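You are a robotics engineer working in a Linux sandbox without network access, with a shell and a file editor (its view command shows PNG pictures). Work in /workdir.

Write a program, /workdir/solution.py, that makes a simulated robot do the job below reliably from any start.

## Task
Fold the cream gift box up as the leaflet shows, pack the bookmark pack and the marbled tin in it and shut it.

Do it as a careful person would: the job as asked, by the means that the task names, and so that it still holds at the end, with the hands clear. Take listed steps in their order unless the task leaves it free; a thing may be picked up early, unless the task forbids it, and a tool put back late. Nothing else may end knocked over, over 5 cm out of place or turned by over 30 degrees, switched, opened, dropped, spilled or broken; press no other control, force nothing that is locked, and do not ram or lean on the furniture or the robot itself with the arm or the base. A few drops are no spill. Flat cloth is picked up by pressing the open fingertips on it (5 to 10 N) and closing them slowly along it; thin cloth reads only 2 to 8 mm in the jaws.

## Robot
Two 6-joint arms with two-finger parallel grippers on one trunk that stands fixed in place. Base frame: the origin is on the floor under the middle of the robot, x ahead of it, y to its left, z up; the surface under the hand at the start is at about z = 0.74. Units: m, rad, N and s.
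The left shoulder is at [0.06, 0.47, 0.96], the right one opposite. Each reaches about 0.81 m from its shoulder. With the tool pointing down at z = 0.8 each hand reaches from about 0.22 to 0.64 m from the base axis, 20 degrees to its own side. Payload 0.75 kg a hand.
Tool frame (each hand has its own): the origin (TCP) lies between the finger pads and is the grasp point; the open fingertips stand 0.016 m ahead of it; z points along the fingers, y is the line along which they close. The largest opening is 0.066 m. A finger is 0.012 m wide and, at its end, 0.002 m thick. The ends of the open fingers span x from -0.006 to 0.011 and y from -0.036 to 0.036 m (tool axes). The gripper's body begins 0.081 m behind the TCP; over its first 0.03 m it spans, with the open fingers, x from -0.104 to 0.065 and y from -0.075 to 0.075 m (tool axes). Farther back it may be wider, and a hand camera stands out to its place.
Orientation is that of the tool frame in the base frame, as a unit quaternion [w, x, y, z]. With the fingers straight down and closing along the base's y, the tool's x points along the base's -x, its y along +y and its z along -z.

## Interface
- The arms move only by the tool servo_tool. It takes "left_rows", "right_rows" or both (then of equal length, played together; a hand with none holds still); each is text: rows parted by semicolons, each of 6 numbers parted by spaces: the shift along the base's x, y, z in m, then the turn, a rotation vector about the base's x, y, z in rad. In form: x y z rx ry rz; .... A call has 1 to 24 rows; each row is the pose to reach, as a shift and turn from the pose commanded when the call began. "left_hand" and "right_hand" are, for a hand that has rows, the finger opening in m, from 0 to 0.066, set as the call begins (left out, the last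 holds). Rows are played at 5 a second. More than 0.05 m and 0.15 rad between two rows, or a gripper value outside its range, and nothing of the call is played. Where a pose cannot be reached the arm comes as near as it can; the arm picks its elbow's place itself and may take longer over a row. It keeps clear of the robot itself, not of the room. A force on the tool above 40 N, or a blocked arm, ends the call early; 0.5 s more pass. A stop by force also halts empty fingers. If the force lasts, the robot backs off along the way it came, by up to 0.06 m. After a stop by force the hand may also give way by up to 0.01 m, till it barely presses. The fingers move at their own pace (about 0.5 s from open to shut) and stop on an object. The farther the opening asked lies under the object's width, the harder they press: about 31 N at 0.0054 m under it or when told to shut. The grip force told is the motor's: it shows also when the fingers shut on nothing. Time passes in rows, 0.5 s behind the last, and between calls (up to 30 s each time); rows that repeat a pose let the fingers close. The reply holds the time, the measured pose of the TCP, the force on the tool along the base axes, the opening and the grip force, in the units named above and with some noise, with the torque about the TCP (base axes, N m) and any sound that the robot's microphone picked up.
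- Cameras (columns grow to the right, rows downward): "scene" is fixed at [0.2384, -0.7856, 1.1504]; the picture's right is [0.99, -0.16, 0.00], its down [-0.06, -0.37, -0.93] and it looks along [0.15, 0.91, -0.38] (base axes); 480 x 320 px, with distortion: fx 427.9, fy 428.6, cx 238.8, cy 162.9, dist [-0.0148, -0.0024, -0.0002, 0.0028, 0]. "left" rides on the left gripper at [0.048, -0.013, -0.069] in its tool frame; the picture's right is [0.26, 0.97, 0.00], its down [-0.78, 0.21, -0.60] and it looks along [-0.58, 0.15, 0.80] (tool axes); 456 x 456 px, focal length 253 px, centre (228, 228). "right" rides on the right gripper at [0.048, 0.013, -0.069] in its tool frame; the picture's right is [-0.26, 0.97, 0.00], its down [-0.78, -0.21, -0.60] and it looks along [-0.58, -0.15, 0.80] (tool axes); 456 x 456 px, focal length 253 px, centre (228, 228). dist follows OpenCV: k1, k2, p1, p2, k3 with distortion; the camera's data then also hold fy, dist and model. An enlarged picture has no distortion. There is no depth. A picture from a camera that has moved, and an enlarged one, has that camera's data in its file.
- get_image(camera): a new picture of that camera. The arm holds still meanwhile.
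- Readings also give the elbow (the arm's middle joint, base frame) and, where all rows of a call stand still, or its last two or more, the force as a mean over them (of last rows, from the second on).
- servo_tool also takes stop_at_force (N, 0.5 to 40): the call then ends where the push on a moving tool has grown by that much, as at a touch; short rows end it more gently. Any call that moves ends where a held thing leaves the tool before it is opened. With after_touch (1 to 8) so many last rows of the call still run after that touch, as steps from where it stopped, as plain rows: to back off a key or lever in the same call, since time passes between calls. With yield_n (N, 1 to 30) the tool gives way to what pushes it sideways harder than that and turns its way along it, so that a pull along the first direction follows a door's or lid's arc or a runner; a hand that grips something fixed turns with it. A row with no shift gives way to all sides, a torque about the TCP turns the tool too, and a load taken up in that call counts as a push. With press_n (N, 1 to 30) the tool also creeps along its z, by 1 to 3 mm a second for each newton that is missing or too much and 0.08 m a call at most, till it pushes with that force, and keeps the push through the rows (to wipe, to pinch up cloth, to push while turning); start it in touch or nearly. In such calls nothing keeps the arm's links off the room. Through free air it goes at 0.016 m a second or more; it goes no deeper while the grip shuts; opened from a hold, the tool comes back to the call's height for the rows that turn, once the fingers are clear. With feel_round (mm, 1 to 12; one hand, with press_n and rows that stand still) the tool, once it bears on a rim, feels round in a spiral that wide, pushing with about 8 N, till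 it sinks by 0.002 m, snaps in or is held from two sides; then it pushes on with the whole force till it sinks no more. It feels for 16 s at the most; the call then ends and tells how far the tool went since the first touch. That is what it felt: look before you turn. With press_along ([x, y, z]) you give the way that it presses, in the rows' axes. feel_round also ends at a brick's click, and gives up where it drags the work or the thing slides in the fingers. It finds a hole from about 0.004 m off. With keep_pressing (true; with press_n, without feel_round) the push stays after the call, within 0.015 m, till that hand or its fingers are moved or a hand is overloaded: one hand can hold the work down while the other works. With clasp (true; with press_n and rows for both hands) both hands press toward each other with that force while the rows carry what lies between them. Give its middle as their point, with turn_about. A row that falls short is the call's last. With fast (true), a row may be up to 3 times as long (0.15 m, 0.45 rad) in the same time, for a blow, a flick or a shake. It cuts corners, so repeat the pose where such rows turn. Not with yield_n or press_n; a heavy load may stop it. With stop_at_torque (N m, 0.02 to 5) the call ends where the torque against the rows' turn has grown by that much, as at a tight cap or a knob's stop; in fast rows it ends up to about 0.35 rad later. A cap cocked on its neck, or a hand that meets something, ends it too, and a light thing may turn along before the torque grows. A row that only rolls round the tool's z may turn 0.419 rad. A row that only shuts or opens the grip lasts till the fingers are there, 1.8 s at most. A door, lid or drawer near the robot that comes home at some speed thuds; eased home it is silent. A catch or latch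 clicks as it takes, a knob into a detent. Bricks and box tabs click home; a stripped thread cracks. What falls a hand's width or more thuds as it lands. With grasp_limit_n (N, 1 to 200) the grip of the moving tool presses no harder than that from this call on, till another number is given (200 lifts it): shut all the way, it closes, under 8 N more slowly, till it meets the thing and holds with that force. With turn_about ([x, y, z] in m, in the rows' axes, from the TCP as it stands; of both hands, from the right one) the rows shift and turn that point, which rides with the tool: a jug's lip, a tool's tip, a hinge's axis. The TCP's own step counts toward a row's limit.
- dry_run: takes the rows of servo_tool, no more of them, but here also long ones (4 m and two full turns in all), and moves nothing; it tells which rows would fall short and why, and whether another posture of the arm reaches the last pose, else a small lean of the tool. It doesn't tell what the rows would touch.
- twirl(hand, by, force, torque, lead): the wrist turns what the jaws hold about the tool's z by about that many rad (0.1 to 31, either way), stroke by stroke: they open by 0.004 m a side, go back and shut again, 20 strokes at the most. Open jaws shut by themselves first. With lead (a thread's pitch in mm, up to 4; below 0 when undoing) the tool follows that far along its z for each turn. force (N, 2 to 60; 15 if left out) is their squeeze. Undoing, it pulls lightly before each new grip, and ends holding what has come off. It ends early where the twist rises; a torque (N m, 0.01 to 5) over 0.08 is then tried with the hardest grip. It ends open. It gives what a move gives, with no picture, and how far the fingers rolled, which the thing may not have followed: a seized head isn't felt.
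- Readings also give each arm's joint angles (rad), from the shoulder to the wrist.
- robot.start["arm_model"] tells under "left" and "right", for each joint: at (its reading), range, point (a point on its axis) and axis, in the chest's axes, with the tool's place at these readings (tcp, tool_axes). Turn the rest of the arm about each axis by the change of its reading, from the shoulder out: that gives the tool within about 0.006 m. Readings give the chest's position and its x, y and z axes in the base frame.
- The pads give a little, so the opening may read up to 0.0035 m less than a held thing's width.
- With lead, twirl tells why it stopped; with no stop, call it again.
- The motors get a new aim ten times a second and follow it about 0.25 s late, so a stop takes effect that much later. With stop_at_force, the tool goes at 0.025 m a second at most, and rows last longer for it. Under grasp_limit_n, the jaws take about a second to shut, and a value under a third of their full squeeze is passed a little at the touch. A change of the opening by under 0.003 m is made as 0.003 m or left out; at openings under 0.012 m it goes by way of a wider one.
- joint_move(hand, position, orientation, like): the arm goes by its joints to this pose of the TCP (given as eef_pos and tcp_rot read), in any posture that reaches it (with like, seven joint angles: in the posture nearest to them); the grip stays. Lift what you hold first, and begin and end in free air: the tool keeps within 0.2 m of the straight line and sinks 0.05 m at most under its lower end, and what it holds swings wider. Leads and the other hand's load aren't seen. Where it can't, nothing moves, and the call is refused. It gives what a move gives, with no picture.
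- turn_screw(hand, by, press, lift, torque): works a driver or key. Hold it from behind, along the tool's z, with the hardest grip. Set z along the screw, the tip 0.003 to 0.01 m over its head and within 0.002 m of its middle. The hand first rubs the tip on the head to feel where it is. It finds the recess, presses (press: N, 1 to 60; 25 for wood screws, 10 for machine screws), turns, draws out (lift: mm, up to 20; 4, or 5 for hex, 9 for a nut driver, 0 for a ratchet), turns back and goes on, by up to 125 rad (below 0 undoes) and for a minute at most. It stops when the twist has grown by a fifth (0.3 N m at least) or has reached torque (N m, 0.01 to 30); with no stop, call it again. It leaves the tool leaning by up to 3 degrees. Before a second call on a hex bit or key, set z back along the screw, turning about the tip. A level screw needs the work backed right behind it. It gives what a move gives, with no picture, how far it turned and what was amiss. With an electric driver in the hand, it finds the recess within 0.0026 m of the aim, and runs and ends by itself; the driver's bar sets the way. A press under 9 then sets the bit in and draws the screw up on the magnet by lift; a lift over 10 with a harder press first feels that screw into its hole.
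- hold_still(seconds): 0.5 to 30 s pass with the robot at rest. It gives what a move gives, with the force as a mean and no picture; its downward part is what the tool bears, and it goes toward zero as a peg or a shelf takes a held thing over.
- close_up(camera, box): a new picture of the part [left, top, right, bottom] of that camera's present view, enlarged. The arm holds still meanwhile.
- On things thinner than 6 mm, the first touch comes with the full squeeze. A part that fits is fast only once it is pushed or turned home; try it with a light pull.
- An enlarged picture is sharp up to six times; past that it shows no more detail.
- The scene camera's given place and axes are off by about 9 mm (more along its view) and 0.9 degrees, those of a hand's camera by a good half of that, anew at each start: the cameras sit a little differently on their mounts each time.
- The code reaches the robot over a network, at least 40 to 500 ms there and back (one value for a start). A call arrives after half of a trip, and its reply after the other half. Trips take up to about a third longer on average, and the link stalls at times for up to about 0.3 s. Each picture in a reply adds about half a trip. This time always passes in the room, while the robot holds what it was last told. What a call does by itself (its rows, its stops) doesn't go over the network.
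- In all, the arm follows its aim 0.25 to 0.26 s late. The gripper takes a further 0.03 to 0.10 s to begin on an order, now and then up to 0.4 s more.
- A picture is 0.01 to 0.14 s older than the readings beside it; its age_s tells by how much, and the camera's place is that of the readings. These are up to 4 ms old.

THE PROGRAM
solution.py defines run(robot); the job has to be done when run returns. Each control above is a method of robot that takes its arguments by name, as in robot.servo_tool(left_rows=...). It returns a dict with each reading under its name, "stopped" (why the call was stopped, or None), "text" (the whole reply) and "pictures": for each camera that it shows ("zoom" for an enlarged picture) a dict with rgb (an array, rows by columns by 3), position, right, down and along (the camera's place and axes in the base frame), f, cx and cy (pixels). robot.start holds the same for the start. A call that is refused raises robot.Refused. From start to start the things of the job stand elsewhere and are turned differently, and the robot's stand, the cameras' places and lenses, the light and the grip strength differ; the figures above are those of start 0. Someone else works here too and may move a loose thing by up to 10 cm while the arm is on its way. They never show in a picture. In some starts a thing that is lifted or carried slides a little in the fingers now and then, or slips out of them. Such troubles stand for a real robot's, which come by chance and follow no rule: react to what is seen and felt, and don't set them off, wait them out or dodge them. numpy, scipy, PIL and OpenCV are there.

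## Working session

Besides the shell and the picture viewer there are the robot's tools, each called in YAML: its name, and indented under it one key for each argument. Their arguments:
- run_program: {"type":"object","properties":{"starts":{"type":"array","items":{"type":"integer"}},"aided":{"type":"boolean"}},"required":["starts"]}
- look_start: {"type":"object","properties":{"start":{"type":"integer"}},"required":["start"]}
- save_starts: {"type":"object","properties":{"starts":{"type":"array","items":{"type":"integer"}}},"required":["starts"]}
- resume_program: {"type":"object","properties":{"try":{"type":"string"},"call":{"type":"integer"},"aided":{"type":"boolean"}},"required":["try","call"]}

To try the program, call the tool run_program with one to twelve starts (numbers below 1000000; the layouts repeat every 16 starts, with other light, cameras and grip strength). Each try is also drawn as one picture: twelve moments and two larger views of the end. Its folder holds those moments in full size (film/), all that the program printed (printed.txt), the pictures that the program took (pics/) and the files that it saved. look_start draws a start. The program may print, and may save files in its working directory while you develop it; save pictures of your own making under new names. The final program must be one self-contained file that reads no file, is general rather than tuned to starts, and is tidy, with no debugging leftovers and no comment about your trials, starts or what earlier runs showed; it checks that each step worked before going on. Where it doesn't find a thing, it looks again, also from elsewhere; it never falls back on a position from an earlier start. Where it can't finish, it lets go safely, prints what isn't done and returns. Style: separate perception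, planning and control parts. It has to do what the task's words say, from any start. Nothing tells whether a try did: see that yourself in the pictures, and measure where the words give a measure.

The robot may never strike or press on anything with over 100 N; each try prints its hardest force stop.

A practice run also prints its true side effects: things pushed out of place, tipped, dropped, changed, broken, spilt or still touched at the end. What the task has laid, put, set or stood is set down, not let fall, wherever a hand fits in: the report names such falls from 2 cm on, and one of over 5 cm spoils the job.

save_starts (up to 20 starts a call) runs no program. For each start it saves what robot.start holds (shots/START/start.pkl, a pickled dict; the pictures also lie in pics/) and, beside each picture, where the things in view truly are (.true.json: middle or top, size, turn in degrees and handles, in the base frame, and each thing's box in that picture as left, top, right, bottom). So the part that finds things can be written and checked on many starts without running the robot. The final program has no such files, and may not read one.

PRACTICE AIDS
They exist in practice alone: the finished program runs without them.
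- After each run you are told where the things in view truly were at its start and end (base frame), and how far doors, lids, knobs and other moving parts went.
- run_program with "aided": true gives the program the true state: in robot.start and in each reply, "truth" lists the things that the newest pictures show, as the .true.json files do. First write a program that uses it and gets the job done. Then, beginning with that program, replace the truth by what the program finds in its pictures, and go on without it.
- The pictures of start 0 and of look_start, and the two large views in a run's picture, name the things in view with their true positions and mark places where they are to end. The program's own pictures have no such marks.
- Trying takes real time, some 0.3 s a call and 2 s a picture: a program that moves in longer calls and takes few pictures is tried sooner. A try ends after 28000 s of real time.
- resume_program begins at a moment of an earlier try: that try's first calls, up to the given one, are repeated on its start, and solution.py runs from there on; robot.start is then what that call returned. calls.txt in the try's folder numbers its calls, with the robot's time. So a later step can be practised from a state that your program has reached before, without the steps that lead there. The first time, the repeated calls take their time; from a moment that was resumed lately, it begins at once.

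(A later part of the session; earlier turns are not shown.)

```bash
cd /workdir && cat src/d_planning.py src/e_control.py
```

```text
# ======================================================================================
# Planning: the hands' gestures, in the box's frame
# ======================================================================================

# One go at folding up a panel that stands at less than `below`: how far the hand rolls, how far
# from the crease its standing finger may be, how far it closes, and for how many seconds it then
# pinches the panel far over so that the fold sets.
Claw = namedtuple('Claw', 'below roll inset closing pinch')
SIDE_CLAWS = (Claw(8, 32, 24, 0, 0), Claw(25, 42, 24, 0, 0), Claw(50, 46, 24, 0, 0), Claw(81, 46, 36, 18.3, 4))
WING_CLAWS = (Claw(12, 38, 24, 0, 0), Claw(88, 46, 33, 0, 4))
FLAP_CLAWS = (Claw(12, 38, 24, 0, 0), Claw(42, 46, 24, 35, 0))
STRIP_CLAWS = (Claw(3.5, 32, 24, 0, 0),)

Site = namedtuple('Site', 'creases point outward length claws')
CLAW_SITES = {'far side': Site(('far side',), (HALF_WIDTH, 15), (1, 0), 47.2, SIDE_CLAWS),
              'near side': Site(('near side',), (-HALF_WIDTH, 0), (-1, 0), 47.2, SIDE_CLAWS),
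              'strip': Site(('rim', 'inner'), (0, -117), (0, -1), 47.3, STRIP_CLAWS),
              'near wing': Site(('near wing',), (-WING_CREASE, 185), (-1, 0), 39, WING_CLAWS),
              'far wing': Site(('far wing',), (WING_CREASE, 185), (1, 0), 39, WING_CLAWS),
              'flap': Site(('flap',), (0, 236.5), (0, 1), FLAP, FLAP_CLAWS)}

Ear = namedtuple('Ear', 'hand x y closing lean')
EARS = {'near back ear': Ear('left', -1, 1, -1, (0, 0)), 'far back ear': Ear('left', 1, 1, -1, (0, 15)),
        'near front ear': Ear('right', -1, -1, 1, (0, 0)), 'far front ear': Ear('right', 1, -1, 1, (-8, -20))}

# Where and how one hand holds the box down while the other works.
Hold = namedtuple('Hold', 'hand point turn opening')
HOLD_FRONT_WALL = Hold('right', (0, -104, 5), hand_turn((-1, 0), (0, -42)), 60)
HOLD_BACK_WALL = Hold('left', (0, 106, 5), hand_turn((1, 0), (0, 40)), 60)
HOLD_BASE_FROM_BEHIND = Hold('left', (0, 5, 5), hand_turn((1, 0), (0, 38)), 30)
HOLD_BASE_FROM_FRONT = Hold('right', (0, 4, 5), hand_turn((1, 0), (0, -30)), 60)
HOLD_RIM_LOW = Hold('right', (0, -56, 49), hand_turn((0, 1), (0, -50)), 0)
PRESS_LID = Hold('right', (0, -35, 51), hand_turn((-1, 0), (0, -20)), 60)


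def pressing(hold, force=0.):
    return aim(hold.point, hold.turn, push=-force * UP)


def dragging(hold, spots, force, friction=.5):
    """Aims that press on a thing and overcome its friction on the table, from the second spot on."""
    ways = unit(np.diff(to_world(spots, hold.point)[:, 0], axis=0))
    return [aim(to_world(spot, hold.point)[0], frame_of(spot)[0] @ hold.turn, push=force * (friction * way - UP))
            for spot, way in zip(spots[1:], ways)]


def springback(peak):
    """The angle at which a crease comes to rest after it was folded to `peak`."""
    return max(0., .56 * (peak - 12))


def claw_aim(site, inset, roll, opening, height=0., press=0.):
    """One finger stands on the card, `inset` from the crease. The other lies beyond the free
    edge, and lifts it as the hand rolls."""
    outward = np.array(site.outward)
    point = [*(site.point - inset * outward), height + 2.5 + 2 * sind(max(roll, 0))]
    return aim(point, hand_turn(abs(outward), -roll * outward), -outward.sum() * opening / 2, -press * UP)


def claw_opening(length, height, standing, roll):
    """The opening at which a rolled claw holds a panel whose edge began at `height`."""
    return standing * cosd(roll) + np.sqrt(max(length ** 2 - (height + standing * sind(roll)) ** 2, 0))


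def ear_aim(ear, angle, height=30., outward=0., force=0.):
    """The fingers stand astride an ear that is turned in by `angle`."""
    along = np.array([-ear.x * sind(angle), ear.y * cosd(angle)])
    ahead = np.array([-ear.x * cosd(max(angle, 0)), -ear.y * sind(max(angle, 0))])
    point = np.array([ear.x * (HALF_WIDTH + outward), ear.y * EAR_CREASE]) + 42 * along
    return aim([*point, height], hand_turn(ear.closing * ahead, along * (along @ ear.lean)),
               push=[*(force * ahead), 0])


def strip_point(front, rim, inner, along, off=CARD / 2):
    """(y, z) of a point of the inner wall, `along` from its crease and `off` toward its outside."""
    total = front + rim + inner
    return np.array([-HALF_DEPTH, CARD / 2]) + (WALL * heading(180 - front) + RIM * heading(180 - front - rim)
                                                + along * heading(180 - total) + off * heading(270 - total))


def strip_contact(front, rim, inner, along=32, off=3.4):
    """(y, z) of the fingertip that pushes the front wall up: at first with its flank under the
    inner wall's edge, later with its tip on that wall."""
    if front + rim + inner < 70:
        return strip_point(front, rim, inner, INNER) - 12 * heading(110) - 3 * heading(20)
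    return strip_point(front, rim, inner, along, off)


FRONT_CREASES = ('front', 'rim', 'inner')
TABS, LOCKED = 2, (89.5, 80, 98)
# How the three creases come to rest, the farther they were folded.
FRONT_STATES = ((0, 8, 0), (15, 12, 2), (30, 15, 3), (45, 18, 5), (48, 30, 15), (50, 42, 30), (50, 53, 54), LOCKED)

# The way of the leading finger as it raises the front wall, folds the inner wall over the rim,
# and takes it down inside.
Fold = namedtuple('Fold', 'front rim inner along off lean opening push')
FOLD_UP = [Fold(front, 14 + front / 15, 10, 32, 3.4, 40, 44, (1.5, 0)) for front in range(28, 69, 8)]
FOLD_OVER = ([Fold(78, 19, 10, 32, 3.4, 40, 44, (1.5, 0)), Fold(88, 20, 10, 32, 3.4, 40, 44, (1.5, 0))],
             [Fold(88, 30, 14, 32, 3.4, 34, 44, (1.5, -1)), Fold(88, 42, 14, 32, 3.4, 31.6, 44, (1.5, -1))],
             [Fold(86, 56, 17, 32, 3, 27, 44, (1, -3)), Fold(84, 70, 20, 33, 2.5, 22, 44, (0, -4))])
FOLD_DOWN = (Fold(85, 82, 22, 33, 2, 12, 44, (0, -4)), Fold(86, 90, 30, 33, 1.4, 0, 39, (0, -4)),
             Fold(89, 92, 58, 33, 1.4, -3, 27, (0, -3)))


def fold_aim(pose, front=0., rim=0., inner=0.):
    """The aim for a pose, where the creases already rest at the given angles."""
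    pose = pose._replace(front=max(front, pose.front))
    if rim + inner > pose.rim + pose.inner:
        pose = pose._replace(rim=rim, inner=inner, lean=min(pose.lean, np.interp(rim + inner, (30, 90), (40, 22))))
    return midline_aim(strip_contact(*pose[:5]), -pose.lean, pose.opening / 2, pose.push)


def wall_aim(front, force=0.):
    """The trailing finger pushes the front wall from outside, and the leading one stays above it."""
    point = np.array([-HALF_DEPTH, CARD / 2]) + 36 * heading(180 - front) + 2.5 * heading(270 - front)
    return midline_aim(point, -np.interp(front, (60, 85), (42, 30)), -22, force * heading(90 - front))


def lid_point(back, lid, along, off=0.):
    """(y, z) of a point of the lid, `along` from its crease and `off` toward its inside."""
    return (np.array([HALF_DEPTH, CARD / 2]) + WALL * heading(back) + along * heading(back + lid)
            + off * heading(back + lid + 90))


def midline_aim(point, lean, finger=0., push=(0, 0)):
    """An aim on the box's midline, given as (y, z), with the fingers closing along y."""
    return aim([0, *point], hand_turn((0, 1), (0, lean)), finger, [0, *push])


def wing_aim(back, lid, force=0.):
    """The fingers pinch the near wing, to lift the lid and the back wall by it."""
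    turn = hand_turn((1, 0), (0, .6 * min(0, 62 - back - lid)))
    return aim([-WING_CREASE, *lid_point(back, lid, 92, 22)], turn, push=[0, *(force * heading(back + lid + 100))])


def lid_aim(back, lid, along, lean, force=0., gap=0.):
    """The leading finger pushes the lid from behind: at first with its flank on the lid's far
    edge, later with its tip. The other finger trails, to back up the back wall."""
    slope = max(back + lid, 110 - lean)
    point = (lid_point(back, lid, LID + CARD / 2, -CARD / 2) - (LID + CARD / 2 - along) * heading(slope)
             + 2 * heading(slope - 90) + [gap, 0])
    return midline_aim(point, lean, -32, force * heading(back + lid + 90))


LID_CREASES = ('back', 'lid', 'flap')
# How these creases come to rest: before the lid was swung over, sprung open again, ajar, and shut.
LID_STATES = ((36, 0, 48), (42, 22, 50), (48, 45, 55), (75, 65, 70), (88, 78, 92), (88, 91, 90))

# The angles of the lid and of its flap while the flap is tucked in behind the front wall.
TUCK_IN = ([(62, 87), (64, 97), (66, 102)], [(68, 103), (70, 104), (72, 104)], [(74, 102), (76, 100)])
BEFORE_FLAP = midline_aim((-110, 120), -45)


def lowering_aim(lid, force=3.5, backing=0.):
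    """The leading finger presses on the lid, and the trailing one stands behind the back wall."""
    goal = lid_aim(90, lid, (52.8 + 3.4 * cosd(lid)) / sind(lid), 35, force)
    return goal._replace(force=goal.force - [0, backing, 0])


def flap_aim(lid, flap, off=3.4, force=0.):
    """The shut fingertips push the flap toward the box."""
    slope = 90 + lid + flap
    point = lid_point(90, lid, LID) + 27 * heading(slope) + off * heading(slope - 90)
    return midline_aim(point, -40, push=force * heading(slope + 90))


# ======================================================================================
# Planning: where the box has to lie, and how things get there
# ======================================================================================

LOWEST_JOINTS = np.array([-2.5, -.3, .35, -2.85, .2, -2.9])
HIGHEST_JOINTS = np.array([2.5, 1.15, 2.9, 2.85, 2.1, 2.9])
BODY_FRONT, BODY_TOP = 168., 875.
REACH_OF_STANDING = TABLE + 300
SLIGHT_TURN = 4.


def excess(amount):
    return np.maximum(amount, 0)


def strain(hand, aims, spots, ground=None, margin=0.):
    """By about how many mm the aims, given in the frame of each spot, are out of reach or
    too near the robot's body or anything that stands."""
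    axes, origin = frame_of(np.atleast_2d(spots))
    total = np.zeros(len(origin))
    for goal in aims:
        tcp, turn = axes @ goal.tcp + origin, axes @ goal.turn
        joints = joints_for(hand, tcp, turn)
        beyond = np.maximum(joints - HIGHEST_JOINTS, LOWEST_JOINTS - joints)
        balls, radii = tcp[:, None] + HAND_BALLS[:, :3] @ np.swapaxes(turn, 1, 2), HAND_BALLS[:, 3]
        inside = np.minimum(BODY_FRONT - balls[..., 0], BODY_TOP - balls[..., 2]) + radii
        if ground:
            low = balls[..., 2] < REACH_OF_STANDING
            inside = np.maximum(inside, np.where(low, radii - ground.clearance(balls), -99))
        total += excess(200 * beyond.max(1) + margin) + excess(inside.max(1) + margin)
    return total


class Station:
    """What a piece of work asks of the box's spot: reach for the hands, and table under them."""

    SPOTS = grid(range(340, 521, 10), range(-80, 241, 10), range(-20, 21, 5))

    def __init__(self, usual, aims, presses):
        self.usual, self.aims, self.presses = np.array(usual), aims, np.array(presses, float)

    def strain(self, spots, box, ground, margin=0.):
        spots = np.atleast_2d(spots)
        total = sum(strain(hand, [goal for name, goal in self.aims if name == hand], spots, ground, margin)
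                    for hand in HANDS)
        total += excess(margin + 8 - ground.support(to_world(spots, self.presses))).max(1)
        return total + excess(margin + 5 - ground.clearance(to_world(spots, box.corners()))).max(1)

    def suits(self, box, ground, margin=0.):
        near = abs(wrapped(box.spot[2])) < 25 and np.linalg.norm(box.spot[:2] - self.usual) < 150
        return near and self.strain(box.spot, box, ground, margin)[0] < 1

    def costs(self, box, ground):
        return 5 * self.strain(self.SPOTS, box, ground, 10) + 20 * self.strain(self.SPOTS, box, ground)


def best_spot(stations, box, ground):
    """A spot that suits the first of the stations, and as many of the next ones as can be."""
    spots, first = Station.SPOTS, stations[0]
    costs = first.costs(box, ground) + np.linalg.norm(spots[:, :2] - first.usual, axis=1) + 3 * abs(spots[:, 2])
    costs += 20 * (abs(wrapped(spots[:, 2] - box.spot[2])) > SLIGHT_TURN)
    later = np.zeros(len(spots))
    for station in stations[1:]:
        later = np.maximum(later, np.minimum(station.costs(box, ground), 80))
        costs += later
    return spots[costs.argmin()]


def claw_station(usual, name):
    site = CLAW_SITES[name]
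    stances = (14, -2.5, WIDE), (24, 25, 50), (site.claws[-1].inset, site.claws[-1].roll, 25)
    return Station(usual, [('left', claw_aim(site, *stance)) for stance in stances], [claw_aim(site, 14, 0, 0).tip])


def held_station(usual, hold, hand, aims):
    return Station(usual, [(hold.hand, pressing(hold))] + [(hand, goal) for goal in aims],
                   [np.add(hold.point, [side, 0, 0]) for side in (-30, 30)])


def ear_station(hold, names):
    aims = [ear_aim(EARS[name], angle) for name in names for angle in range(0, 161, 40)]
    return held_station((390, 10), hold, EARS[names[0]].hand, aims)


BACK_EARS, FRONT_EARS = ('near back ear', 'far back ear'), ('near front ear', 'far front ear')
STATIONS = {
    'near side': claw_station((395, 120), 'near side'),
    'far side': claw_station((405, 120), 'far side'),
    'strip': claw_station((390, 120), 'strip'),
    'back ears': ear_station(HOLD_FRONT_WALL, BACK_EARS),
    'front ears': ear_station(HOLD_BACK_WALL, FRONT_EARS),
    'front': held_station((390, 40), HOLD_BASE_FROM_BEHIND, 'right',
                          [midline_aim((-175, 5), -40), midline_aim((-63, 17), 5)]),
    'near wing': claw_station((400, 20), 'near wing'),
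    'far wing': claw_station((400, 20), 'far wing'),
    'flap': claw_station((400, 20), 'flap'),
    'back': held_station((400, 20), HOLD_BASE_FROM_FRONT, 'left', [wing_aim(0, 0), wing_aim(80, 8)]),
    'pack': Station((390, 0), [('right', aim((x, 0, 8), hand_turn((0, 1), (-lean, 0))))
                               for x, lean in ((-28, 0), (54, 20))], [(-50, 0, 0), (50, 0, 0)]),
    'shut': held_station((400, 20), HOLD_RIM_LOW, 'left', [lid_aim(34, 0, 85, 42, gap=25), lowering_aim(90)])}


def route(start, shift, turn, pivot):
    """Spots along which a thing's point `pivot` shifts, and the thing turns about it."""
    parts = np.linspace(0, 1, 2 + int(max(np.linalg.norm(shift) / 15, abs(turn) / 3.5)))
    yaws = start[2] + turn * parts
    path = to_world(start, pivot)[0, :2] + np.outer(parts, shift)
    return np.c_[path - (about(2, yaws * DEG) @ pivot)[:, :2], yaws]


def crowding(box, spots, ground, others):
    """By how much the box lacks room at the spots, all told."""
    points = to_world(spots, box.corners())
    room = np.minimum(ground.clearance(points), points[..., 0] - BODY_FRONT + 30)
    for other in others:
        room = np.minimum(room, np.linalg.norm(points[..., :2] - other.spot[:2], axis=2) - other.radius)
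    return excess(15 - np.minimum(room.min(1), ground.support(to_world(spots, BLANK_MIDDLE))[:, 0] - 90)).sum()


def turning_place(box, turn, ground, others):
    """Where the middle of the blank has room to turn between the two hands, and which way round."""
    middle = to_world(box.spot, BLANK_MIDDLE)[0, :2]
< truncated lines 289-441 >
... cost, take, put, yaw = min(options, key=lambda option: option[0])
    return (take, put, yaw) if cost < 6 else None


SEARCH_PLACES = ((300, 220), (520, 220), (420, 380), (420, 20))
SLANTS = np.array([row for row in grid(range(0, 61, 12), range(0, 360, 30), range(0, 360, 30)) if row[0] or not row[1]])
SIGHTS = np.array([hand_turn(heading(roll), slant * heading(way)) for slant, way, roll in SLANTS])
CAMERA_PLACE = np.array([48., 0., -69.])  # in the tool frame


def viewpoints(hand, target, distances, count, floor, ground, other_arm, near=None, slant=0.):
    """Aims from which a hand's camera sees `target`, above its fingers in the picture: first one
    at about that `slant` and close to the aim `near`, then ones that differ most."""
    sights, slants = np.tile(SIGHTS, (len(distances), 1, 1)), np.tile(SLANTS[:, 0], len(distances))
    ranges = np.repeat(distances, len(SIGHTS))
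    eyes, turns = target - ranges[:, None] * sights[..., 2], sights @ about(1, 20 * DEG)
    tcps = eyes - turns @ CAMERA_PLACE
    joints = joints_for(hand, tcps, turns)
    balls, radii = tcps[:, None] + HAND_BALLS[:, :3] @ np.swapaxes(turns, 1, 2), HAND_BALLS[:, 3]
    x, y, z = np.moveaxis(balls, -1, 0)
    side = np.sign(SHOULDER[hand][1])
    aside = ground.clearance(balls) - 15 if ground else np.minimum(600 - x, max(330, side * target[1] + 120) - side * y)
    centres, sizes = other_arm
    apart = np.min(np.linalg.norm(balls[:, :, None] - centres, axis=3) - sizes, 2)
    room = np.min([z - floor, np.maximum(x - BODY_FRONT, z - BODY_TOP) - 20, aside, apart - 45, side * y + 190], 0) - radii
    usable = (room.min(1) > 0) & np.all((joints > LOWEST_JOINTS + [0, 0, .4, .9, .25, .3])
                                        & (joints < HIGHEST_JOINTS - [0, .05, 0, .9, .05, .3]), 1)
    if not usable.any():
        raise Trouble('the %s hand has no view of the work' % hand)
    along = np.clip(np.einsum('nkd,nd->nk', centres - eyes[:, None], sights[..., 2]), 0, ranges[:, None])
    beside = np.linalg.norm(eyes[:, None] + along[..., None] * sights[:, None, :, 2] - centres, axis=2) - sizes
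    costs = abs(slants - slant) * (1 + 2 * (slants < slant)) + .1 * abs(ranges - distances[0]) + excess(50 - beside.min(1)) + 1e6 * ~usable
    weights = [3, 2, 2, 1.2, 1.5, .6]
    usual = joints * [1, 1, 1, 1, 1, 0] if near is None else joints_for(hand, near.tcp, near.turn)
    chosen = [np.argmin(costs + 15 * np.linalg.norm((joints - usual) * weights, axis=1))]
    gaps = np.where(costs < costs.min() + 45, np.inf, -1)
    while len(chosen) < count:
        gaps = np.minimum(gaps, np.linalg.norm((joints - joints[chosen[-1]]) * weights, axis=1))
        chosen.append(gaps.argmax())
    return [aim_of_tool(tcps[k], turns[k]) for k in chosen[:1] + sorted(chosen[1:], key=lambda k: joints[k, 5])]


def parked(hand):
    return aim((330, 270 * np.sign(SHOULDER[hand][1]), TABLE + 200), hand_turn((0, 1)))


# ======================================================================================
# Control
# ======================================================================================

STIFFNESS = np.array([70., 290., 250., 35., 130., 8.])  # of the joints, in N m / rad
ROWS_PER_CALL = 24
FULL_SQUEEZE = 200


def jacobian(hand, joints):
    """How the TCP shifts (in m) and turns with each joint."""
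    tcp, _, axes, pivots = arm_frames(hand, joints)
    return np.vstack([np.cross(axes, tcp - pivots).T / 1000, axes.T])


def gravity_torques(hand, joints):
    tcp, turn, axes, pivots = arm_frames(hand, joints)
    centres = np.array([pivots[1:3].mean(0), pivots[2:4].mean(0), tcp - turn @ [10, 0, 115]])
    weights = np.array([7.8, 6.9, 7.4]) * (np.arange(6)[:, None] <= [1, 2, 5])
    return np.einsum('jk,jkn,jn->j', weights, np.cross(centres - pivots[:, None], -UP) / 1000, axes)


def steps_between(first, second, step, turn_step):
    turn = np.linalg.norm(rotvec(second.turn @ first.turn.T)) / DEG
    return int(np.ceil(max(np.linalg.norm(second.tcp - first.tcp) / step, turn / turn_step, 1)))


def subdivided(starts, ends, step, turn_step):
    """Equally many aims for each hand, from after its start up to its end."""
    count = max(steps_between(starts[hand], ends[hand], step, turn_step) for hand in ends)
    return [{hand: starts[hand].toward(ends[hand], k / count) for hand in ends} for k in range(1, count + 1)]


def swing(hand, start, end, pace):
    """Aims along which all joints turn evenly, by up to `pace` each time, and so stay in their
    ranges. None of them is lower than the straight line."""
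    ends = [joints_for(hand, goal.tcp, goal.turn) for goal in (start, end)]
    count = 2 + int(max(np.linalg.norm(end.tip - start.tip) / 200, abs(ends[1] - ends[0]).max(),
                        1.5 * np.linalg.norm(end.turn[:, 2] - start.turn[:, 2])) / pace)
    aims = [aim_of_tool(*tool_pose(hand, joints)) for joints in np.linspace(*ends, count)]
    heights = np.linspace(start.tip[2], end.tip[2], count)
    return [goal.raised(max(0, height - goal.tip[2])) for goal, height in zip(aims, heights)][1:-1] + [end]


class Arm:
    """An arm with soft joints. They stay behind their command by an offset, by sag, by friction
    and by the load; the arm learns the first three as it moves, and commands that much ahead."""

    def __init__(self, hand, start):
        self.hand = hand
        self.read(start)
        self.eye = HandEye(hand, *tool_pose(hand, self.joints), stated_camera(start['pictures'][hand]))
        self.lag = np.r_[np.zeros(6), 0, -1.5, -3, -10, -20, -2, 2.5, 16, 8, 6, 6, 4] / 1000
        self.covariance = np.diag(np.r_[np.zeros(6), .01, 1.5, 3, 10, 15, 3, 1, 4, 3, 3, 3, 3] / 1000) ** 2
        self.signs, self.trim = np.zeros(6), np.zeros(3)
        self.anchor()

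    def read(self, reply):
        turn = Rotation.from_quat(np.roll(reply[self.hand + '_tcp_rot'], -1)).as_matrix()
        self.joints = joints_for(self.hand, 1000 * np.array(reply[self.hand + '_eef_pos']), turn)
        self.opening = 1000 * reply[self.hand + '_width']
        self.is_flipped = reply[self.hand + '_joint angles'][5] < 0

    @property
    def pose(self):
        return aim_of_tool(*self.eye.tool(self.joints)).shifted(self.eye.bias)

    def balls(self):
        """Centres and radii of balls that fill the hand and the arm."""
        tcp, turn, _, pivots = arm_frames(self.hand, self.joints + self.eye.offsets(self.joints))
        links = np.vstack([np.linspace(pivots[3], pivots[2], 8), np.linspace(pivots[2], pivots[1], 8)])
        return np.vstack([HAND_BALLS[:, :3] @ turn.T + tcp, links]), np.r_[HAND_BALLS[:, 3], np.full(16, 40)]

    def anchor(self):
        """Follows the robot where it drops its command for the measured pose."""
        self.due, self.run, self.goal = self.joints, np.zeros(6), self.pose
        self.command = self._command(self.joints, np.zeros(6), 0)
        self.covariance[:6, :6] += np.diag([.003] * 3 + [.006] * 3) ** 2

    def command_for(self, goal):
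        true = joints_for(self.hand, goal.tcp + self.trim - self.eye.bias, goal.turn)
        due = true - self.eye.offsets(true)
        change, self.due = due - self.due, due
        self.run = np.where(change * self.run >= 0, self.run + change, change)
        turned = abs(self.run) > .0015
        turned[1:3] &= goal.force[2] > -3
        self.signs = np.where(turned, np.sign(self.run), self.signs)
        load = jacobian(self.hand, due).T @ np.r_[goal.force, goal.torque] / STIFFNESS
        return self._command(due, self.signs, load)

    def learn(self, before):
        """Learns from the joints that came, slowly and freely, from `before` to where they are."""
        behind = joints_for(self.hand, self.command.tcp, self.command.turn) - self.joints
        moved = (abs(self.run) > .012) & ((self.joints - before) * self.signs > .008)
        noises = np.array([1.5, 2, 3, 4, 4, 4]) / 1000
        for terms, lag, noise in zip(self._lag_terms(self.joints, self.signs)[moved], behind[moved], noises[moved]):
            gain = self.covariance @ terms / (terms @ self.covariance @ terms + noise ** 2)
            self.lag += gain * (lag - terms @ self.lag)
            self.covariance -= np.outer(gain, terms @ self.covariance)

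    def _command(self, joints, signs, load):
        tcp, turn = tool_pose(self.hand, joints + self._lag_terms(joints, signs)[:, 6:] @ self.lag[6:] + load)
        return aim_of_tool(tcp + 1000 * self.lag[:3], turn @ rotation(self.lag[3:6]))

    def _lag_terms(self, joints, signs):
        forward = jacobian(self.hand, joints)
        inverse = forward.T @ np.linalg.inv(forward @ forward.T + 1e-6 * np.eye(6))
        return np.c_[inverse[:, :3], inverse[:, 3:] @ tool_pose(self.hand, joints)[1],
                     np.diag(gravity_torques(self.hand, joints)), np.diag(signs)]


class Motion:
    """Moves the two arms."""

    def __init__(self, robot):
        self.robot, self.clicks = robot, 0
        self.arms = {hand: Arm(hand, robot.start) for hand in HANDS}

    def call(self, control, **arguments):
        try:
            reply = getattr(self.robot, control)(**arguments)
        except self.robot.Refused as refusal:
            raise Trouble('the robot refused: %s' % refusal)
        if 'left_eef_pos' in reply:
            for arm in self.arms.values():
                arm.read(reply)
        self.clicks += ''.join(re.findall('heard: (.*)', reply['text'])).count('click')
        return reply

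    def move(self, paths, openings=None, step=35., turn_step=8.4, hold=0, squeeze=None, lead=None,
             fast=False, carrying=False):
        """Takes hands through their lists of aims, and stays at the last for `hold` rows.
        With `lead`, that part of what a fingertip then misses is added to its next aims."""
        steps, last = [], {hand: self.arms[hand].goal for hand in paths}
        for k in range(max(map(len, paths.values()))):
            following = {hand: path[min(k, len(path) - 1)] for hand, path in paths.items()}
            steps += subdivided(last, following, step, turn_step)
            last = following
        settings = {hand + '_hand': float(np.clip(opening, 0, WIDE)) / 1000
                    for hand, opening in (openings or {}).items() if opening is not None}
        settings.update({'grasp_limit_n': squeeze} if squeeze else {}, **{'fast': True} if fast else {})
        for hand in paths:
            self.arms[hand].trim *= lead is not None
        steps += [last] * hold
        while steps:
            steps = self._play(steps, settings, carrying)
        for hand in paths:
            arm = self.arms[hand]
            arm.trim = np.clip(arm.trim + (lead or 0) * (last[hand].tip - arm.pose.tip), -12, 12)

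    def _play(self, steps, settings, carrying):
        """Plays steps till they end or the robot drops its command, and returns those left over."""
        arms = [self.arms[hand] for hand in steps[0]]
        limits = (148, 25.2) if settings.get('fast') else (49, 8.5)
        rows, owners, last = [], [], {arm.hand: arm.command for arm in arms}
        for k, goals in enumerate(steps):
            commands = {arm.hand: arm.command_for(goals[arm.hand]) for arm in arms}
            rows += subdivided(last, commands, *limits)
            owners += [k] * (len(rows) - len(owners))
            last = commands
        for arm in arms:
            arm.goal = steps[-1][arm.hand]
        for first in range(0, len(rows), ROWS_PER_CALL):
            chunk = rows[first:first + ROWS_PER_CALL]
            texts = {arm.hand + '_rows': ';'.join(self._row(arm.command, row[arm.hand]) for row in chunk) for arm in arms}
            reply = self.call('servo_tool', **texts, **settings)
            for arm in arms:
                arm.command = chunk[-1][arm.hand]
            cut = reply['stopped'] or ''.join(re.findall('hand out of reach.*', reply['text']))
            if cut:
                row = first + int(re.search(r'row (\d+)|$', cut).group(1) or len(chunk)) - 1
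                return self._resume(steps[owners[min(row, len(rows) - 1)]:], reply['stopped'], carrying)
        return []

    def _resume(self, steps, stop, carrying):
        """The steps to go on with after the robot has cut a call short at the first of them."""
        pressing_hands = {hand: arm.goal for hand, arm in self.arms.items() if arm.goal.force.any()}
        for arm in self.arms.values():
            arm.anchor()
        if stop and (carrying or 'left the tool' not in stop):
            raise Trouble(stop)
        if not stop:
            for hand, goal in steps.pop(0).items():
                if self.arms[hand].is_flipped or np.linalg.norm(self.arms[hand].goal.tip - goal.tip) > 25:
                    raise Trouble('the %s hand does not reach its aim' % hand)
        return [{**pressing_hands, **goals} for goals in steps]

    @staticmethod
    def _row(origin, command):
        numbers = np.r_[(command.tcp - origin.tcp) / 1000, rotvec(command.turn @ origin.turn.T)]
        return ' '.join('%.5f' % number for number in numbers)

    def travel(self, hand, goal, floor, opening, signs=None):
        """Brings a free hand to its aim, keeping above `floor` on the way. It arrives slowly:
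        from above, or with the joints turning as `signs` says."""
        arm, end = self.arms[hand], goal.raised(22)
        if signs is not None:
            end = aim_of_tool(*tool_pose(hand, joints_for(hand, goal.tcp, goal.turn) - .035 * signs))
        start, over = (pose.raised(max(0, floor - pose.tip[2])) for pose in (arm.goal, end))
        path = [start] + swing(hand, start, over, .3)
        if end.tip[2] < floor:
            path += [over, end]
        self.move({hand: path}, {hand: opening}, step=75, turn_step=25, squeeze=FULL_SQUEEZE, fast=True)
        before = arm.joints
        self.move({hand: [goal]}, step=8, turn_step=1.5)
        if np.allclose(arm.goal.tip, goal.tip):
            arm.learn(before)

    def rise(self, hand, height):
        """Takes the load off a hand and lifts it straight up, to `height` above the table."""
        goal = self.arms[hand].goal
        self.move({hand: [goal.raised(6), goal.raised(max(12, TABLE + height - goal.tip[2]))]})

    def back_out(self, hand, floor):
        """Opens a hand, wherever it is, and draws it back along its fingers."""
        goal = self.arms[hand].goal.raised(2)
        if goal.tip[2] < floor:
            self.move({hand: [goal]})
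            self.move({hand: [goal, goal, goal.shifted(-45 * goal.turn[:, 2])]}, {hand: WIDE}, step=15, squeeze=FULL_SQUEEZE)
            self.rise(hand, floor - TABLE)

    def unflip(self, hand):
        """Brings a raised arm whose wrist has turned over back to its posture at the start."""
        arm, start = self.arms[hand], self.robot.start
        if arm.is_flipped:
            self.call('joint_move', hand=hand, position=start[hand + '_eef_pos'], orientation=start[hand + '_tcp_rot'],
                      like=start[hand + '_joint angles'])
            arm.anchor()
```

```bash
cd /workdir && cat src/f_watch.py src/g_skills.py src/i_job.py; cat dev/h1.py
```

```text
# ======================================================================================
# Keeping track of the things
# ======================================================================================

Shot = namedtuple('Shot', 'hand picture joints opening other_arm')
OTHER_HAND = {'left': 'right', 'right': 'left'}

# How far off, and by how much turned, a thing is searched for.
NEAR, MOVED, LOST = (15, 6), (130, 45), (200, 180)
# How far the spot of a thing may be off.
AT_REST, TOUCHED = np.array([3., 3., 1.]), np.array([8., 8., 3.])


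class Watch:
    """Takes pictures, and keeps track of where the things are and how far the box is folded."""

    def __init__(self, motion):
        self.motion, self.arms = motion, motion.arms
        self.box, self.items = make_box(), [make_pack(), make_tin()]
        self.known, self.ground = [self.box], None
        self.calibration = Calibration({hand: arm.eye for hand, arm in self.arms.items()})
        pictures = motion.robot.start['pictures']
        self.survey = [self._shot(hand, pictures[hand]) for hand in HANDS]

    def _shot(self, hand, picture):
        arm = self.arms[hand]
        return Shot(hand, picture, arm.eye.joints_of(stated_camera(picture)), arm.opening,
                    self.arms[OTHER_HAND[hand]].balls())

    def shoot(self, hand):
        return self._shot(hand, self.motion.call('get_image', camera=hand)['pictures'][hand])

    def view(self, shot, thing=None):
        eye = self.arms[shot.hand].eye
        view = View(shot.picture, eye.camera(shot.joints), thing)
        view.hide_fingers(*eye.tool(shot.joints), shot.opening)
        view.hide_balls(*shot.other_arm)
        return view

    def others(self, thing):
        return [other for other in self.known if other is not thing]

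    def search_blank(self):
        """Finds the blank roughly, anywhere in the scene or the latest pictures of the survey."""
        picture = self.motion.call('get_image', camera='scene')['pictures']['scene']
        views = [View(picture, stated_camera(picture), self.box)] + [self.view(shot, self.box) for shot in self.survey[-4:]]
        for arm in self.arms.values():
            views[0].hide_balls(*arm.balls())
        self.box.values[:3] = search_spot(self.box, np.r_[440, 100, 0, self.box.values[3:]], views, 270, 180, 18)

    def sight_blank(self, shot):
        """Learns from a picture of the flat blank where the hand truly is. Tells whether it showed."""
        eye = self.arms[shot.hand].eye
        self.survey.append(shot)
        eye.camera_place = camera_by_fingers([s.picture for s in self.survey if s.hand == shot.hand], eye.mount)
        view = self.view(shot, self.box)
        view.camera = search_camera(self.box, view, 12 if self.calibration.count(shot.hand) < 2 else 6)
        self.box.doubts[:3] = .01
        fit = refine(self.box, self.box.values, view, UNCALIBRATED, (12, 8, 6, 4, 3, 2, 2))
        self.box.doubts[:3] = AT_REST
        if quality(fit) < .6:
            return False
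        self.calibration.add(shot.hand, shot.joints, fit)
        self.box.values[:3], eye.bias = self.calibration.spots[-1], np.zeros(3)
        return True

    def search_item(self, item, shots):
        """Finds an item anywhere in some pictures. Tells whether it showed."""
        views, others = [self.view(shot, item) for shot in shots], self.others(item)
        item.level, item.doubts[:] = 0., 100
        item.values[:] = search_spot(item, np.array([440., -60., 0.]), views, 330, 180, 9, others)
        best = max((locate(item, view, 20, 20, others) for view in views), key=quality)
        return self._adopt(item, best)

    def map_table(self):
        self.ground = TableMap([(self.view(shot), self.known) for shot in self.survey], self.known)

    def look(self, hand, thing, searches=(NEAR,), load=None, guesses=({},)):
        """Fits a thing to a new picture, searching as widely as need be. Tells whether it showed.
        `load` is an item in the hand. Each of the `guesses` gives angles that creases may have."""
        shot = self.shoot(hand)
        view = self.view(shot, thing)
        if load:
            pose = self.arms[hand].pose
            ends = np.outer(np.linspace(-.5, .5, 5), (load.length - load.width) * pose.turn[:, 0])
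            view.hide_balls(pose.tcp + ends, np.full(5, .75 * load.width))
        for span, turn_span in searches:
            fits = [locate(thing.supposing(guess, (span, turn_span) != NEAR), view, span,
                           turn_span * (1 if thing.creases else 3), self.others(thing)) for guess in guesses]
            fit = max(fits, key=quality)
            if self._adopt(thing, fit):
                self.arms[hand].eye.settle(shot.joints, fit.camera)
                return True
        return False

    def _adopt(self, thing, fit):
        if quality(fit) < thing.least_quality:
            return False
        thing.values = fit.values
        thing.doubts = np.maximum(fit.doubts, np.r_[AT_REST, np.where(fit.values[3:] > 3, 2, .5)])
        if thing not in self.known:
            self.known.append(thing)
        return True


# ======================================================================================
# Skills
# ======================================================================================

# Which way each joint turns as a hand arrives at its viewpoints, so that its friction shows.
ARRIVALS = np.array([(1, 1, 1, 1, 1, 1), (-1, -1, -1, -1, -1, -1), (1, -1, 1, -1, 1, -1), (-1, 1, -1, 1, -1, 1)])
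HOVER = 70.
CLEARANCE = 75.  # of the fingertips over the table while they carry an item


class Worker:
    """Gets the hands about, looks at things, and slides them over the table."""

    def __init__(self, robot):
        self.motion = Motion(robot)
        self.watch = Watch(self.motion)
        self.arms, self.box = self.motion.arms, self.watch.box

    @property
    def floor(self):
        """The height above which a hand is clear of all the things."""
        return TABLE + max(self.box.corners()[:, 2].max() + 22, 60)

    def travel(self, hand, goal, opening=WIDE):
        self.motion.travel(hand, goal, self.floor, opening)

    def trace(self, hand, aims, opening=None, thing=None, **settings):
        """Moves a hand through aims that are given in the frame of the box, or of `thing`."""
        thing = thing or self.box
        thing.doubts[:3] = np.maximum(thing.doubts[:3], TOUCHED)
        self.motion.move({hand: [goal.at(thing.spot) for goal in aims]}, {hand: opening}, **settings)

    def park(self, hand):
        if np.linalg.norm(self.arms[hand].goal.tip - parked(hand).tip) > 5:
            self.travel(hand, parked(hand))

    def viewpoints(self, hand, target, distances, count, near=None, slant=0.):
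        return viewpoints(hand, target, distances, count, self.floor, self.watch.ground,
                          self.arms[OTHER_HAND[hand]].balls(), near, slant)

    def calibrate(self, hand, count):
        """Looks at the flat blank from several sides. Tells how many of the pictures showed it."""
        self.park(OTHER_HAND[hand])
        sightings = 0
        goals = self.viewpoints(hand, to_world(self.box.spot, BLANK_MIDDLE)[0], (340, 260, 480), count)
        for goal, signs in zip(goals, itertools.cycle(ARRIVALS)):
            self.motion.travel(hand, goal, self.floor + 50, WIDE, signs)
            sightings += self.watch.sight_blank(self.watch.shoot(hand))
        return sightings

    def scan(self, hand, places=((300, 220), (520, 220))):
        """Pictures of places on the table, to a hand's own side."""
        side, shots = np.sign(SHOULDER[hand][1]), []
        self.park(OTHER_HAND[hand])
        for x, y in places:
            goal, = self.viewpoints(hand, np.array([x, side * y, TABLE]), (380, 450), 1)
            self.travel(hand, goal)
            shots.append(self.watch.shoot(hand))
        return shots

    def inspect(self, hand, thing, target=(0, 0, 0), creases=(), guesses=({},), slant=0.):
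        """Finds a thing from a distance, from as many viewpoints as it takes to see it and to
        make out the angles of `creases`."""
        goals = self.viewpoints(hand, to_world(thing.spot, target)[0], (280, 340, 420), 4, self.arms[hand].goal, slant)
        for k, goal in enumerate(goals):
            self.travel(hand, goal)
            searches = (NEAR, MOVED, LOST) if k and thing.creases else (NEAR, MOVED)
            if self.watch.look(hand, thing, searches, guesses=guesses) and all(map(thing.is_sure_of, creases)):
                return
        raise Trouble('the %s cannot be made out' % thing.name)

    def approach(self, hand, hover, opening=WIDE, thing=None, creases=()):
        """Brings a hand to an aim over the box, or over `thing`, and looks how that lies."""
        thing = thing or self.box
        goal = hover.at(thing.spot)
        if not self.arms[OTHER_HAND[hand]].goal.force.any():
            self.park(OTHER_HAND[hand])
        self.travel(hand, goal, opening)
        seen = self.watch.look(hand, thing) and all(map(thing.is_sure_of, creases))
        if not seen:
            self.inspect(hand, thing, hover.tip * [.7, .7, 0], creases)
        if np.linalg.norm(hover.at(thing.spot).tip - goal.tip) > 25:
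            raise Trouble('the %s has moved' % thing.name)
        if not seen:
            self.travel(hand, hover.at(thing.spot), opening)

    def hold_down(self, hold, force=12.):
        self.travel(hold.hand, pressing(hold).raised(12).at(self.box.spot), hold.opening)
        self.press_on(hold, force)

    def press_on(self, hold, force=12.):
        self.trace(hold.hand, [pressing(hold).raised(5), pressing(hold), pressing(hold, force / 2), pressing(hold, force)])

    def let_go(self, hand):
        self.motion.rise(hand, self.floor - TABLE)

    def slide(self, thing, next_stroke, has_arrived):
        """Presses on a thing and slides it, stroke by stroke."""
        for _ in range(9):
            if has_arrived():
                return
            holds, spots = next_stroke()
            if not len(spots):
                raise Trouble('no hand can slide the %s' % thing.name)
            first = holds[0]
            self.approach(first.hand, pressing(first).raised(HOVER), thing=thing)
            for hold in holds[1:]:
                self.travel(hold.hand, pressing(hold).raised(HOVER).at(thing.spot))
            self._stroke(thing, holds, spots)
            if not self.watch.look(first.hand, thing):
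                self.park(OTHER_HAND[first.hand])
                self.inspect(first.hand, thing)
            for hold in holds[1:]:
                self.park(hold.hand)
        raise Trouble('the %s does not slide' % thing.name)

    def bring(self, name):
        """Slides the box to where the next piece of work can be done. Tells whether it had to."""
        box, ground = self.box, self.watch.ground
        stations = list(STATIONS.values())[list(STATIONS).index(name):]
        if stations[0].suits(box, ground):
            return False
        goal = best_spot(stations[:5], box, ground)
        at_goal = lambda: np.linalg.norm(goal[:2] - box.spot[:2]) < 8 and abs(wrapped(goal[2] - box.spot[2])) <= SLIGHT_TURN
        if at_goal():
            return False
        self.slide(box, lambda: box_stroke(box, goal, ground, self.watch.others(box)),
                   lambda: at_goal() or stations[0].suits(box, ground, 6))
        return True

    def _stroke(self, thing, holds, spots, force=5.):
        over = lambda spot, stages: {hold.hand: [pressing(hold, press).raised(height).at(spot) for height, press in stages]
                                     for hold in holds}
        self.motion.move(over(thing.spot, [(7, 0), (0, 0), (0, force)]), {hold.hand: hold.opening for hold in holds}, step=25)
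        thing.doubts[:3] = TOUCHED
        paths = {hold.hand: dragging(hold, np.vstack([thing.spot, spots]), force) for hold in holds}
        self.motion.move(paths, step=22, turn_step=4, lead=.8)
        self.motion.move({hand: path[-1:] for hand, path in paths.items()}, hold=1, lead=0)
        thing.values[:3] = spots[-1]
        self.motion.move(over(spots[-1], [(0, 0), (12, 0)]))
        self.motion.move(over(spots[-1], [(HOVER + 30, 0)]), {hold.hand: WIDE for hold in holds})


# ======================================================================================
# The job
# ======================================================================================

class Job(Packer):
    """The steps of the job. Each begins by looking, so that it can be taken again."""

    def steps(self):
        return [('find the things', self.survey),
                ('make room', self.make_room),
                ('lay the blank ready', self.lay_ready),
                ('fold the sides up', self.fold_sides),
                ('crease the inner wall', self.crease_strip),
                ('turn the back ears in', self.turn_back_ears),
                ('turn the front ears in', self.turn_front_ears),
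                ('lock the front wall', self.lock_front),
                ('fold the wings and the flap up', self.fold_lid),
                ('raise the back wall', self.fold_back),
                *(('pack the ' + item.name, functools.partial(self.pack_item, item)) for item in self.watch.items),
                ('shut the box', self.shut)]

    def survey(self):
        watch = self.watch
        watch.search_blank()
        watch.calibration.spots.append(self.box.spot)
        for hand in HANDS:
            if self.calibrate(hand, 5) < 2:
                raise Trouble('the blank does not show')
            watch.survey += self.scan(hand)
        for item in watch.items:
            if not watch.search_item(item, watch.survey[-8:]):
                self.find(item)
        watch.map_table()

    def make_room(self):
        for item in sorted(self.watch.items, key=lambda item: item.spot[1]):
            if is_in_the_way(item):
                self.clear_away(item)

    def lay_ready(self):
        self.bring('near side')
        self.watch.calibration.spots.append(self.box.spot)
        for hand in HANDS[::-1]:
            self.calibrate(hand, 3)

    def fold_sides(self):
        for name in ('near side', 'far side'):
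            self.fold_up(name)

    def crease_strip(self):
        self.fold_up('strip')

    def turn_back_ears(self):
        self.bring('back ears')
        self.turn_ears(BACK_EARS, HOLD_FRONT_WALL, 166, 80)

    def turn_front_ears(self):
        self.bring('front ears')
        self.turn_ears(FRONT_EARS, HOLD_BACK_WALL, 153, 78)

    def lock_front(self):
        if not self.front_stands():
            self.motion.clicks = 0
        if not self.tabs_are_home():
            self.bring('front')
            self.roll_front()
            self.pinch_tabs_home()
            if not (self.tabs_are_home() and self.front_stands()):
                raise Trouble('the tabs have not clicked home')

    def fold_lid(self):
        for name in ('near wing', 'far wing', 'flap'):
            self.fold_up(name)

    def fold_back(self):
        self.bring('back')
        self.raise_back()
        self.inspect('left', self.box, (0, 80, 25), ['back'])

    def pack_item(self, item):
        self.bring('pack')
        self.park('left')
        if not self.is_packed(item):
            self.pack(item)
            if not self.is_packed(item):
                raise Trouble('the %s does not lie right' % item.name)

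    def shut(self):
        gap = self.lid_gap()
        if gap > 11:
            self.bring('shut')
            self.approach('right', pressing(HOLD_RIM_LOW).raised(45) if gap > 35 else BEFORE_FLAP, creases=['back'])
            self.swing_lid() if gap > 35 else self.catch_lid()
            self.tuck_flap()
        else:
            self.press(PRESS_LID, 10)
        if self.lid_gap() > 6:
            raise Trouble('the lid does not stay shut')

    def recover(self):
        """Gets both hands clear of the work."""
        for hand in HANDS:
            self.motion.back_out(hand, self.floor)
        for hand in HANDS:
            self.motion.unflip(hand)
            self.park(hand)

    def take(self, step, tries=4):
        """Tells whether the step was done."""
        for attempt in range(tries):
            try:
                if attempt:
                    self.recover()
                step()
                return True
            except Trouble as trouble:
                print('Trouble:', trouble)
        return False


def run(robot):
    job = Job(robot)
    steps = job.steps()
    while steps and job.take(steps[0][1]):
        steps.pop(0)
    job.take(job.recover)
    print('Not done: ' + ', '.join(name for name, _ in steps) if steps else 'The box is folded, packed and shut.')


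# ---------------- dev harness
import pickle,os,time,traceback,json
exec(open('/workdir/dev/conf.py').read())
NAMES={'front':'front wall','rim':'wall top','inner':'inner wall','back':'back wall','lid':'lid','flap':'lid flap'}
for _a,_b in (('near','left'),('far','right')):
    NAMES.update({_a+' side':_b+' side',_a+' front ear':_b+' front ear',_a+' back ear':_b+' back ear',_a+' wing':_b+' lid wing'})
SHORT={k:''.join(w[0] for w in k.split()) if ' ' in k else k[:2] for k in NAMES}
class H: pass
H.truth={}; H.nr=0; H.calls=0; H.time=0; H.looks=0; H.fresh=set()
def log(*a):
    with open('log.txt','a') as f: f.write(' '.join(map(str,a))+'\n')
def say(*a): print(*a); log(*a)
def note(r):
    if r.get('truth'): H.fresh=set()
    for t in r.get('truth',[]):
        n=t['name'].replace('cream gift box','').strip() or 'box'; H.truth[n]=t; H.fresh.add(n)
    H.time=r.get('time',H.time)
def true_angles(): return {k:H.truth[n]['now'] for k,n in NAMES.items() if n in H.truth}
def true_spot():
    T=H.truth; loc={'left side':(-91.5,0),'right side':(91.5,0),'front wall':(0,-66.6),'back wall':(0,66.6)}
    ns=[n for n in loc if n in H.fresh]
    if len(ns)<2: return np.full(3,np.nan)
    A=np.array([loc[n] for n in ns]); B=1000*np.array([T[n]['pivot'][:2] for n in ns]); a=A-A.mean(0);bb=B-B.mean(0)
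    y=np.arctan2((a[:,0]*bb[:,1]-a[:,1]*bb[:,0]).sum(),(a*bb).sum()); return np.r_[B.mean(0)-about(2,y)[:2,:2]@A.mean(0),y/DEG]
def angles_text(): return ' '.join('%s=%.0f'%(SHORT[k],v) for k,v in true_angles().items() if abs(v)>1.5 and NAMES[k] in H.fresh)
class Pk(pickle.Pickler):
    def persistent_id(s,o):
        if o is H.robot: return 'robot'
        if isinstance(o,type) and globals().get(o.__name__) is o: return o.__name__
class Un(pickle.Unpickler):
    def persistent_load(s,n): return H.robot if n=='robot' else globals()[n]
def dump(o,p):
    with open(p,'wb') as f: Pk(f).dump(o)
_call=Motion.call
def call(self,c,**k):
    H.calls+=1; r=_call(self,c,**k); note(r)
    if c=='servo_tool':
        hs=[h for h in HANDS if h+'_rows' in k]; sp=H.job.box.spot; A=frame_of(sp)[0]
        extra=[l for l in r['text'].split('\n') if 'heard' in l or 'out of reach' in l]
        log('  %d t%.0f'%(H.calls,H.time),*['%s n%d at %s miss %s w%.1f F%s g%.0f'%(h[0].upper(),k[h+'_rows'].count(';')+1,to_local(sp,self.arms[h].pose.tip),(self.arms[h].pose.tip-self.arms[h].goal.tip)@A,self.arms[h].opening,np.round(np.array(r[h+'_ft_force'])@A),r[h+'_finger_force']) for h in hs],'|',angles_text(),*extra)
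        if r['stopped']: (log if 'left the tool' in r['stopped'] else say)('STOP',H.calls,r['stopped'][11:200].replace('the commanded pose is now the measured one','').replace('the force on the tool passed its limit at',''))
        elif any('reach' in l for l in extra): H.nr+=1; (say if H.nr<3 else log)('REACH',H.calls,extra[-1][:5],extra[-1][62:130])
    return r
Motion.call=call
_shoot=Watch.shoot
def shoot(self,hand): H.shot=_shoot(self,hand); return H.shot
Watch.shoot=shoot
_adopt=Watch._adopt
def adopt(self,thing,fit): H.fits.append(fit); return _adopt(self,thing,fit)
Watch._adopt=adopt; H.fits=[]
_look=Watch.look
def look(self,hand,thing,searches=(NEAR,),load=None,guesses=({},)):
    prior=(thing.values.copy(),thing.doubts.copy()); H.fits=[]; eye=pickle.loads(pickle.dumps((self.arms[hand].eye.errors,self.arms[hand].eye.bias)))
    t0=time.process_time(); ok=_look(self,hand,thing,searches,load,guesses); H.looks+=1; f=H.fits[-1]; v=self.view(H.shot)
    dump(dict(rgb=H.shot.picture['rgb'],camera=v.camera,hidden=v.hidden,name=thing.name,prior=prior,fit=f,ok=ok,searches=searches,guesses=guesses,level=thing.level,others=[(o.name,o.values.copy(),o.level) for o in self.others(thing)],truth=true_angles(),fresh=[k for k in NAMES if NAMES[k] in H.fresh],spot=true_spot()),'look%03d.pkl'%H.calls)
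    s='LOOK %d %s %s ok=%d q=%.2f n=%d tries=%d cpu%.1f spot %s d%s bias %s'%(H.calls,hand[0],thing.name,ok,quality(f),len(f.seen),len(H.fits),time.process_time()-t0,f.values[:3],f.values[:3]-prior[0][:3],self.arms[hand].eye.bias)
    bad=not ok
    if thing.creases:
        e=f.values[:3]-true_spot(); e[2]=wrapped(e[2]); s+=' err %s'%e
        for k,a in true_angles().items():
            i=thing.index[k]
            if NAMES[k] in H.fresh and (abs(a)>1.5 or abs(f.values[i])>1.5):
                s+=' %s=%.0f/%.0f~%.0f'%(SHORT[k],f.values[i],a,f.doubts[i]); bad|=abs(f.values[i]-a)>max(7,3*f.doubts[i]) and k not in('rim','inner')
            if CHEAT and NAMES[k] in H.fresh: thing.expect(k,a,2 if a>3 else .5)
    else:
        t=H.truth.get(thing.name) or H.truth.get('marbled tin'); s+=' true %s %.0f'%(1000*np.array(t['centre']),t['yaw']) if t else ''
    (say if bad and LOUD else log)(s); return ok
Watch.look=look
_sight=Watch.sight_blank
def sight(self,shot):
    ok=_sight(self,shot); log('SIGHT',H.calls,shot.hand[0],ok,self.box.spot,true_spot()); return ok
Watch.sight_blank=sight
_take=Job.take
def print(*a,**k):
    import builtins
    if a and a[0]=='Trouble:': a=a+('@%d'%H.calls,); log(*a)
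    builtins.print(*a,**k)
def run(robot):
    np.set_printoptions(precision=1,suppress=True,linewidth=250); H.robot=robot; first=0
    if RESUME:
        first=int(str(RESUME[1]).strip('f'))
        with open('/workdir/runs/%s/ck%02d%s.pkl'%(RESUME[0],first,'f'*('f' in str(RESUME[1]))),'rb') as f: job,H.calls,H.truth=Un(f).load()
        for t,n in zip([job.box]+job.watch.items,(make_box(),make_pack(),make_tin())): t.slabs=n.slabs; t.is_red=n.is_red
        exec(globals().get('PATCH',''))
    else: note(robot.start); job=Job(robot)
    H.job=job; steps=job.steps()
    if globals().get('EXP'):
        try: exec(open('/workdir/dev/'+EXP).read(),globals())
        except Exception: say(traceback.format_exc()[-700:])
        return
    try:
        for k,(name,step) in enumerate(steps):
            if k<first or k>=UNTIL: continue
            dump((job,H.calls,H.truth),'ck%02d.pkl'%k); log('== STEP',k,name,'call',H.calls); c0=H.calls
            ok=job.take(step,TRIES)
            if not ok: job.take(job.recover); dump((job,H.calls,H.truth),'ck%02df.pkl'%k); log('== STEP',str(k)+'f','failed call',H.calls); raise Trouble('')
            say('%d %s @%d-%d t%.0f'%(k,name.split()[-1],c0,H.calls,H.time),job.box.spot,angles_text())
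        dump((job,H.calls,H.truth),'ck%02d.pkl'%min(UNTIL,len(steps)))
        if UNTIL>=len(steps): job.recover()
    except Trouble as e: say('FAILED',k,name,'@',H.calls,e,angles_text())
    except Exception: say(traceback.format_exc()[-900:])
```

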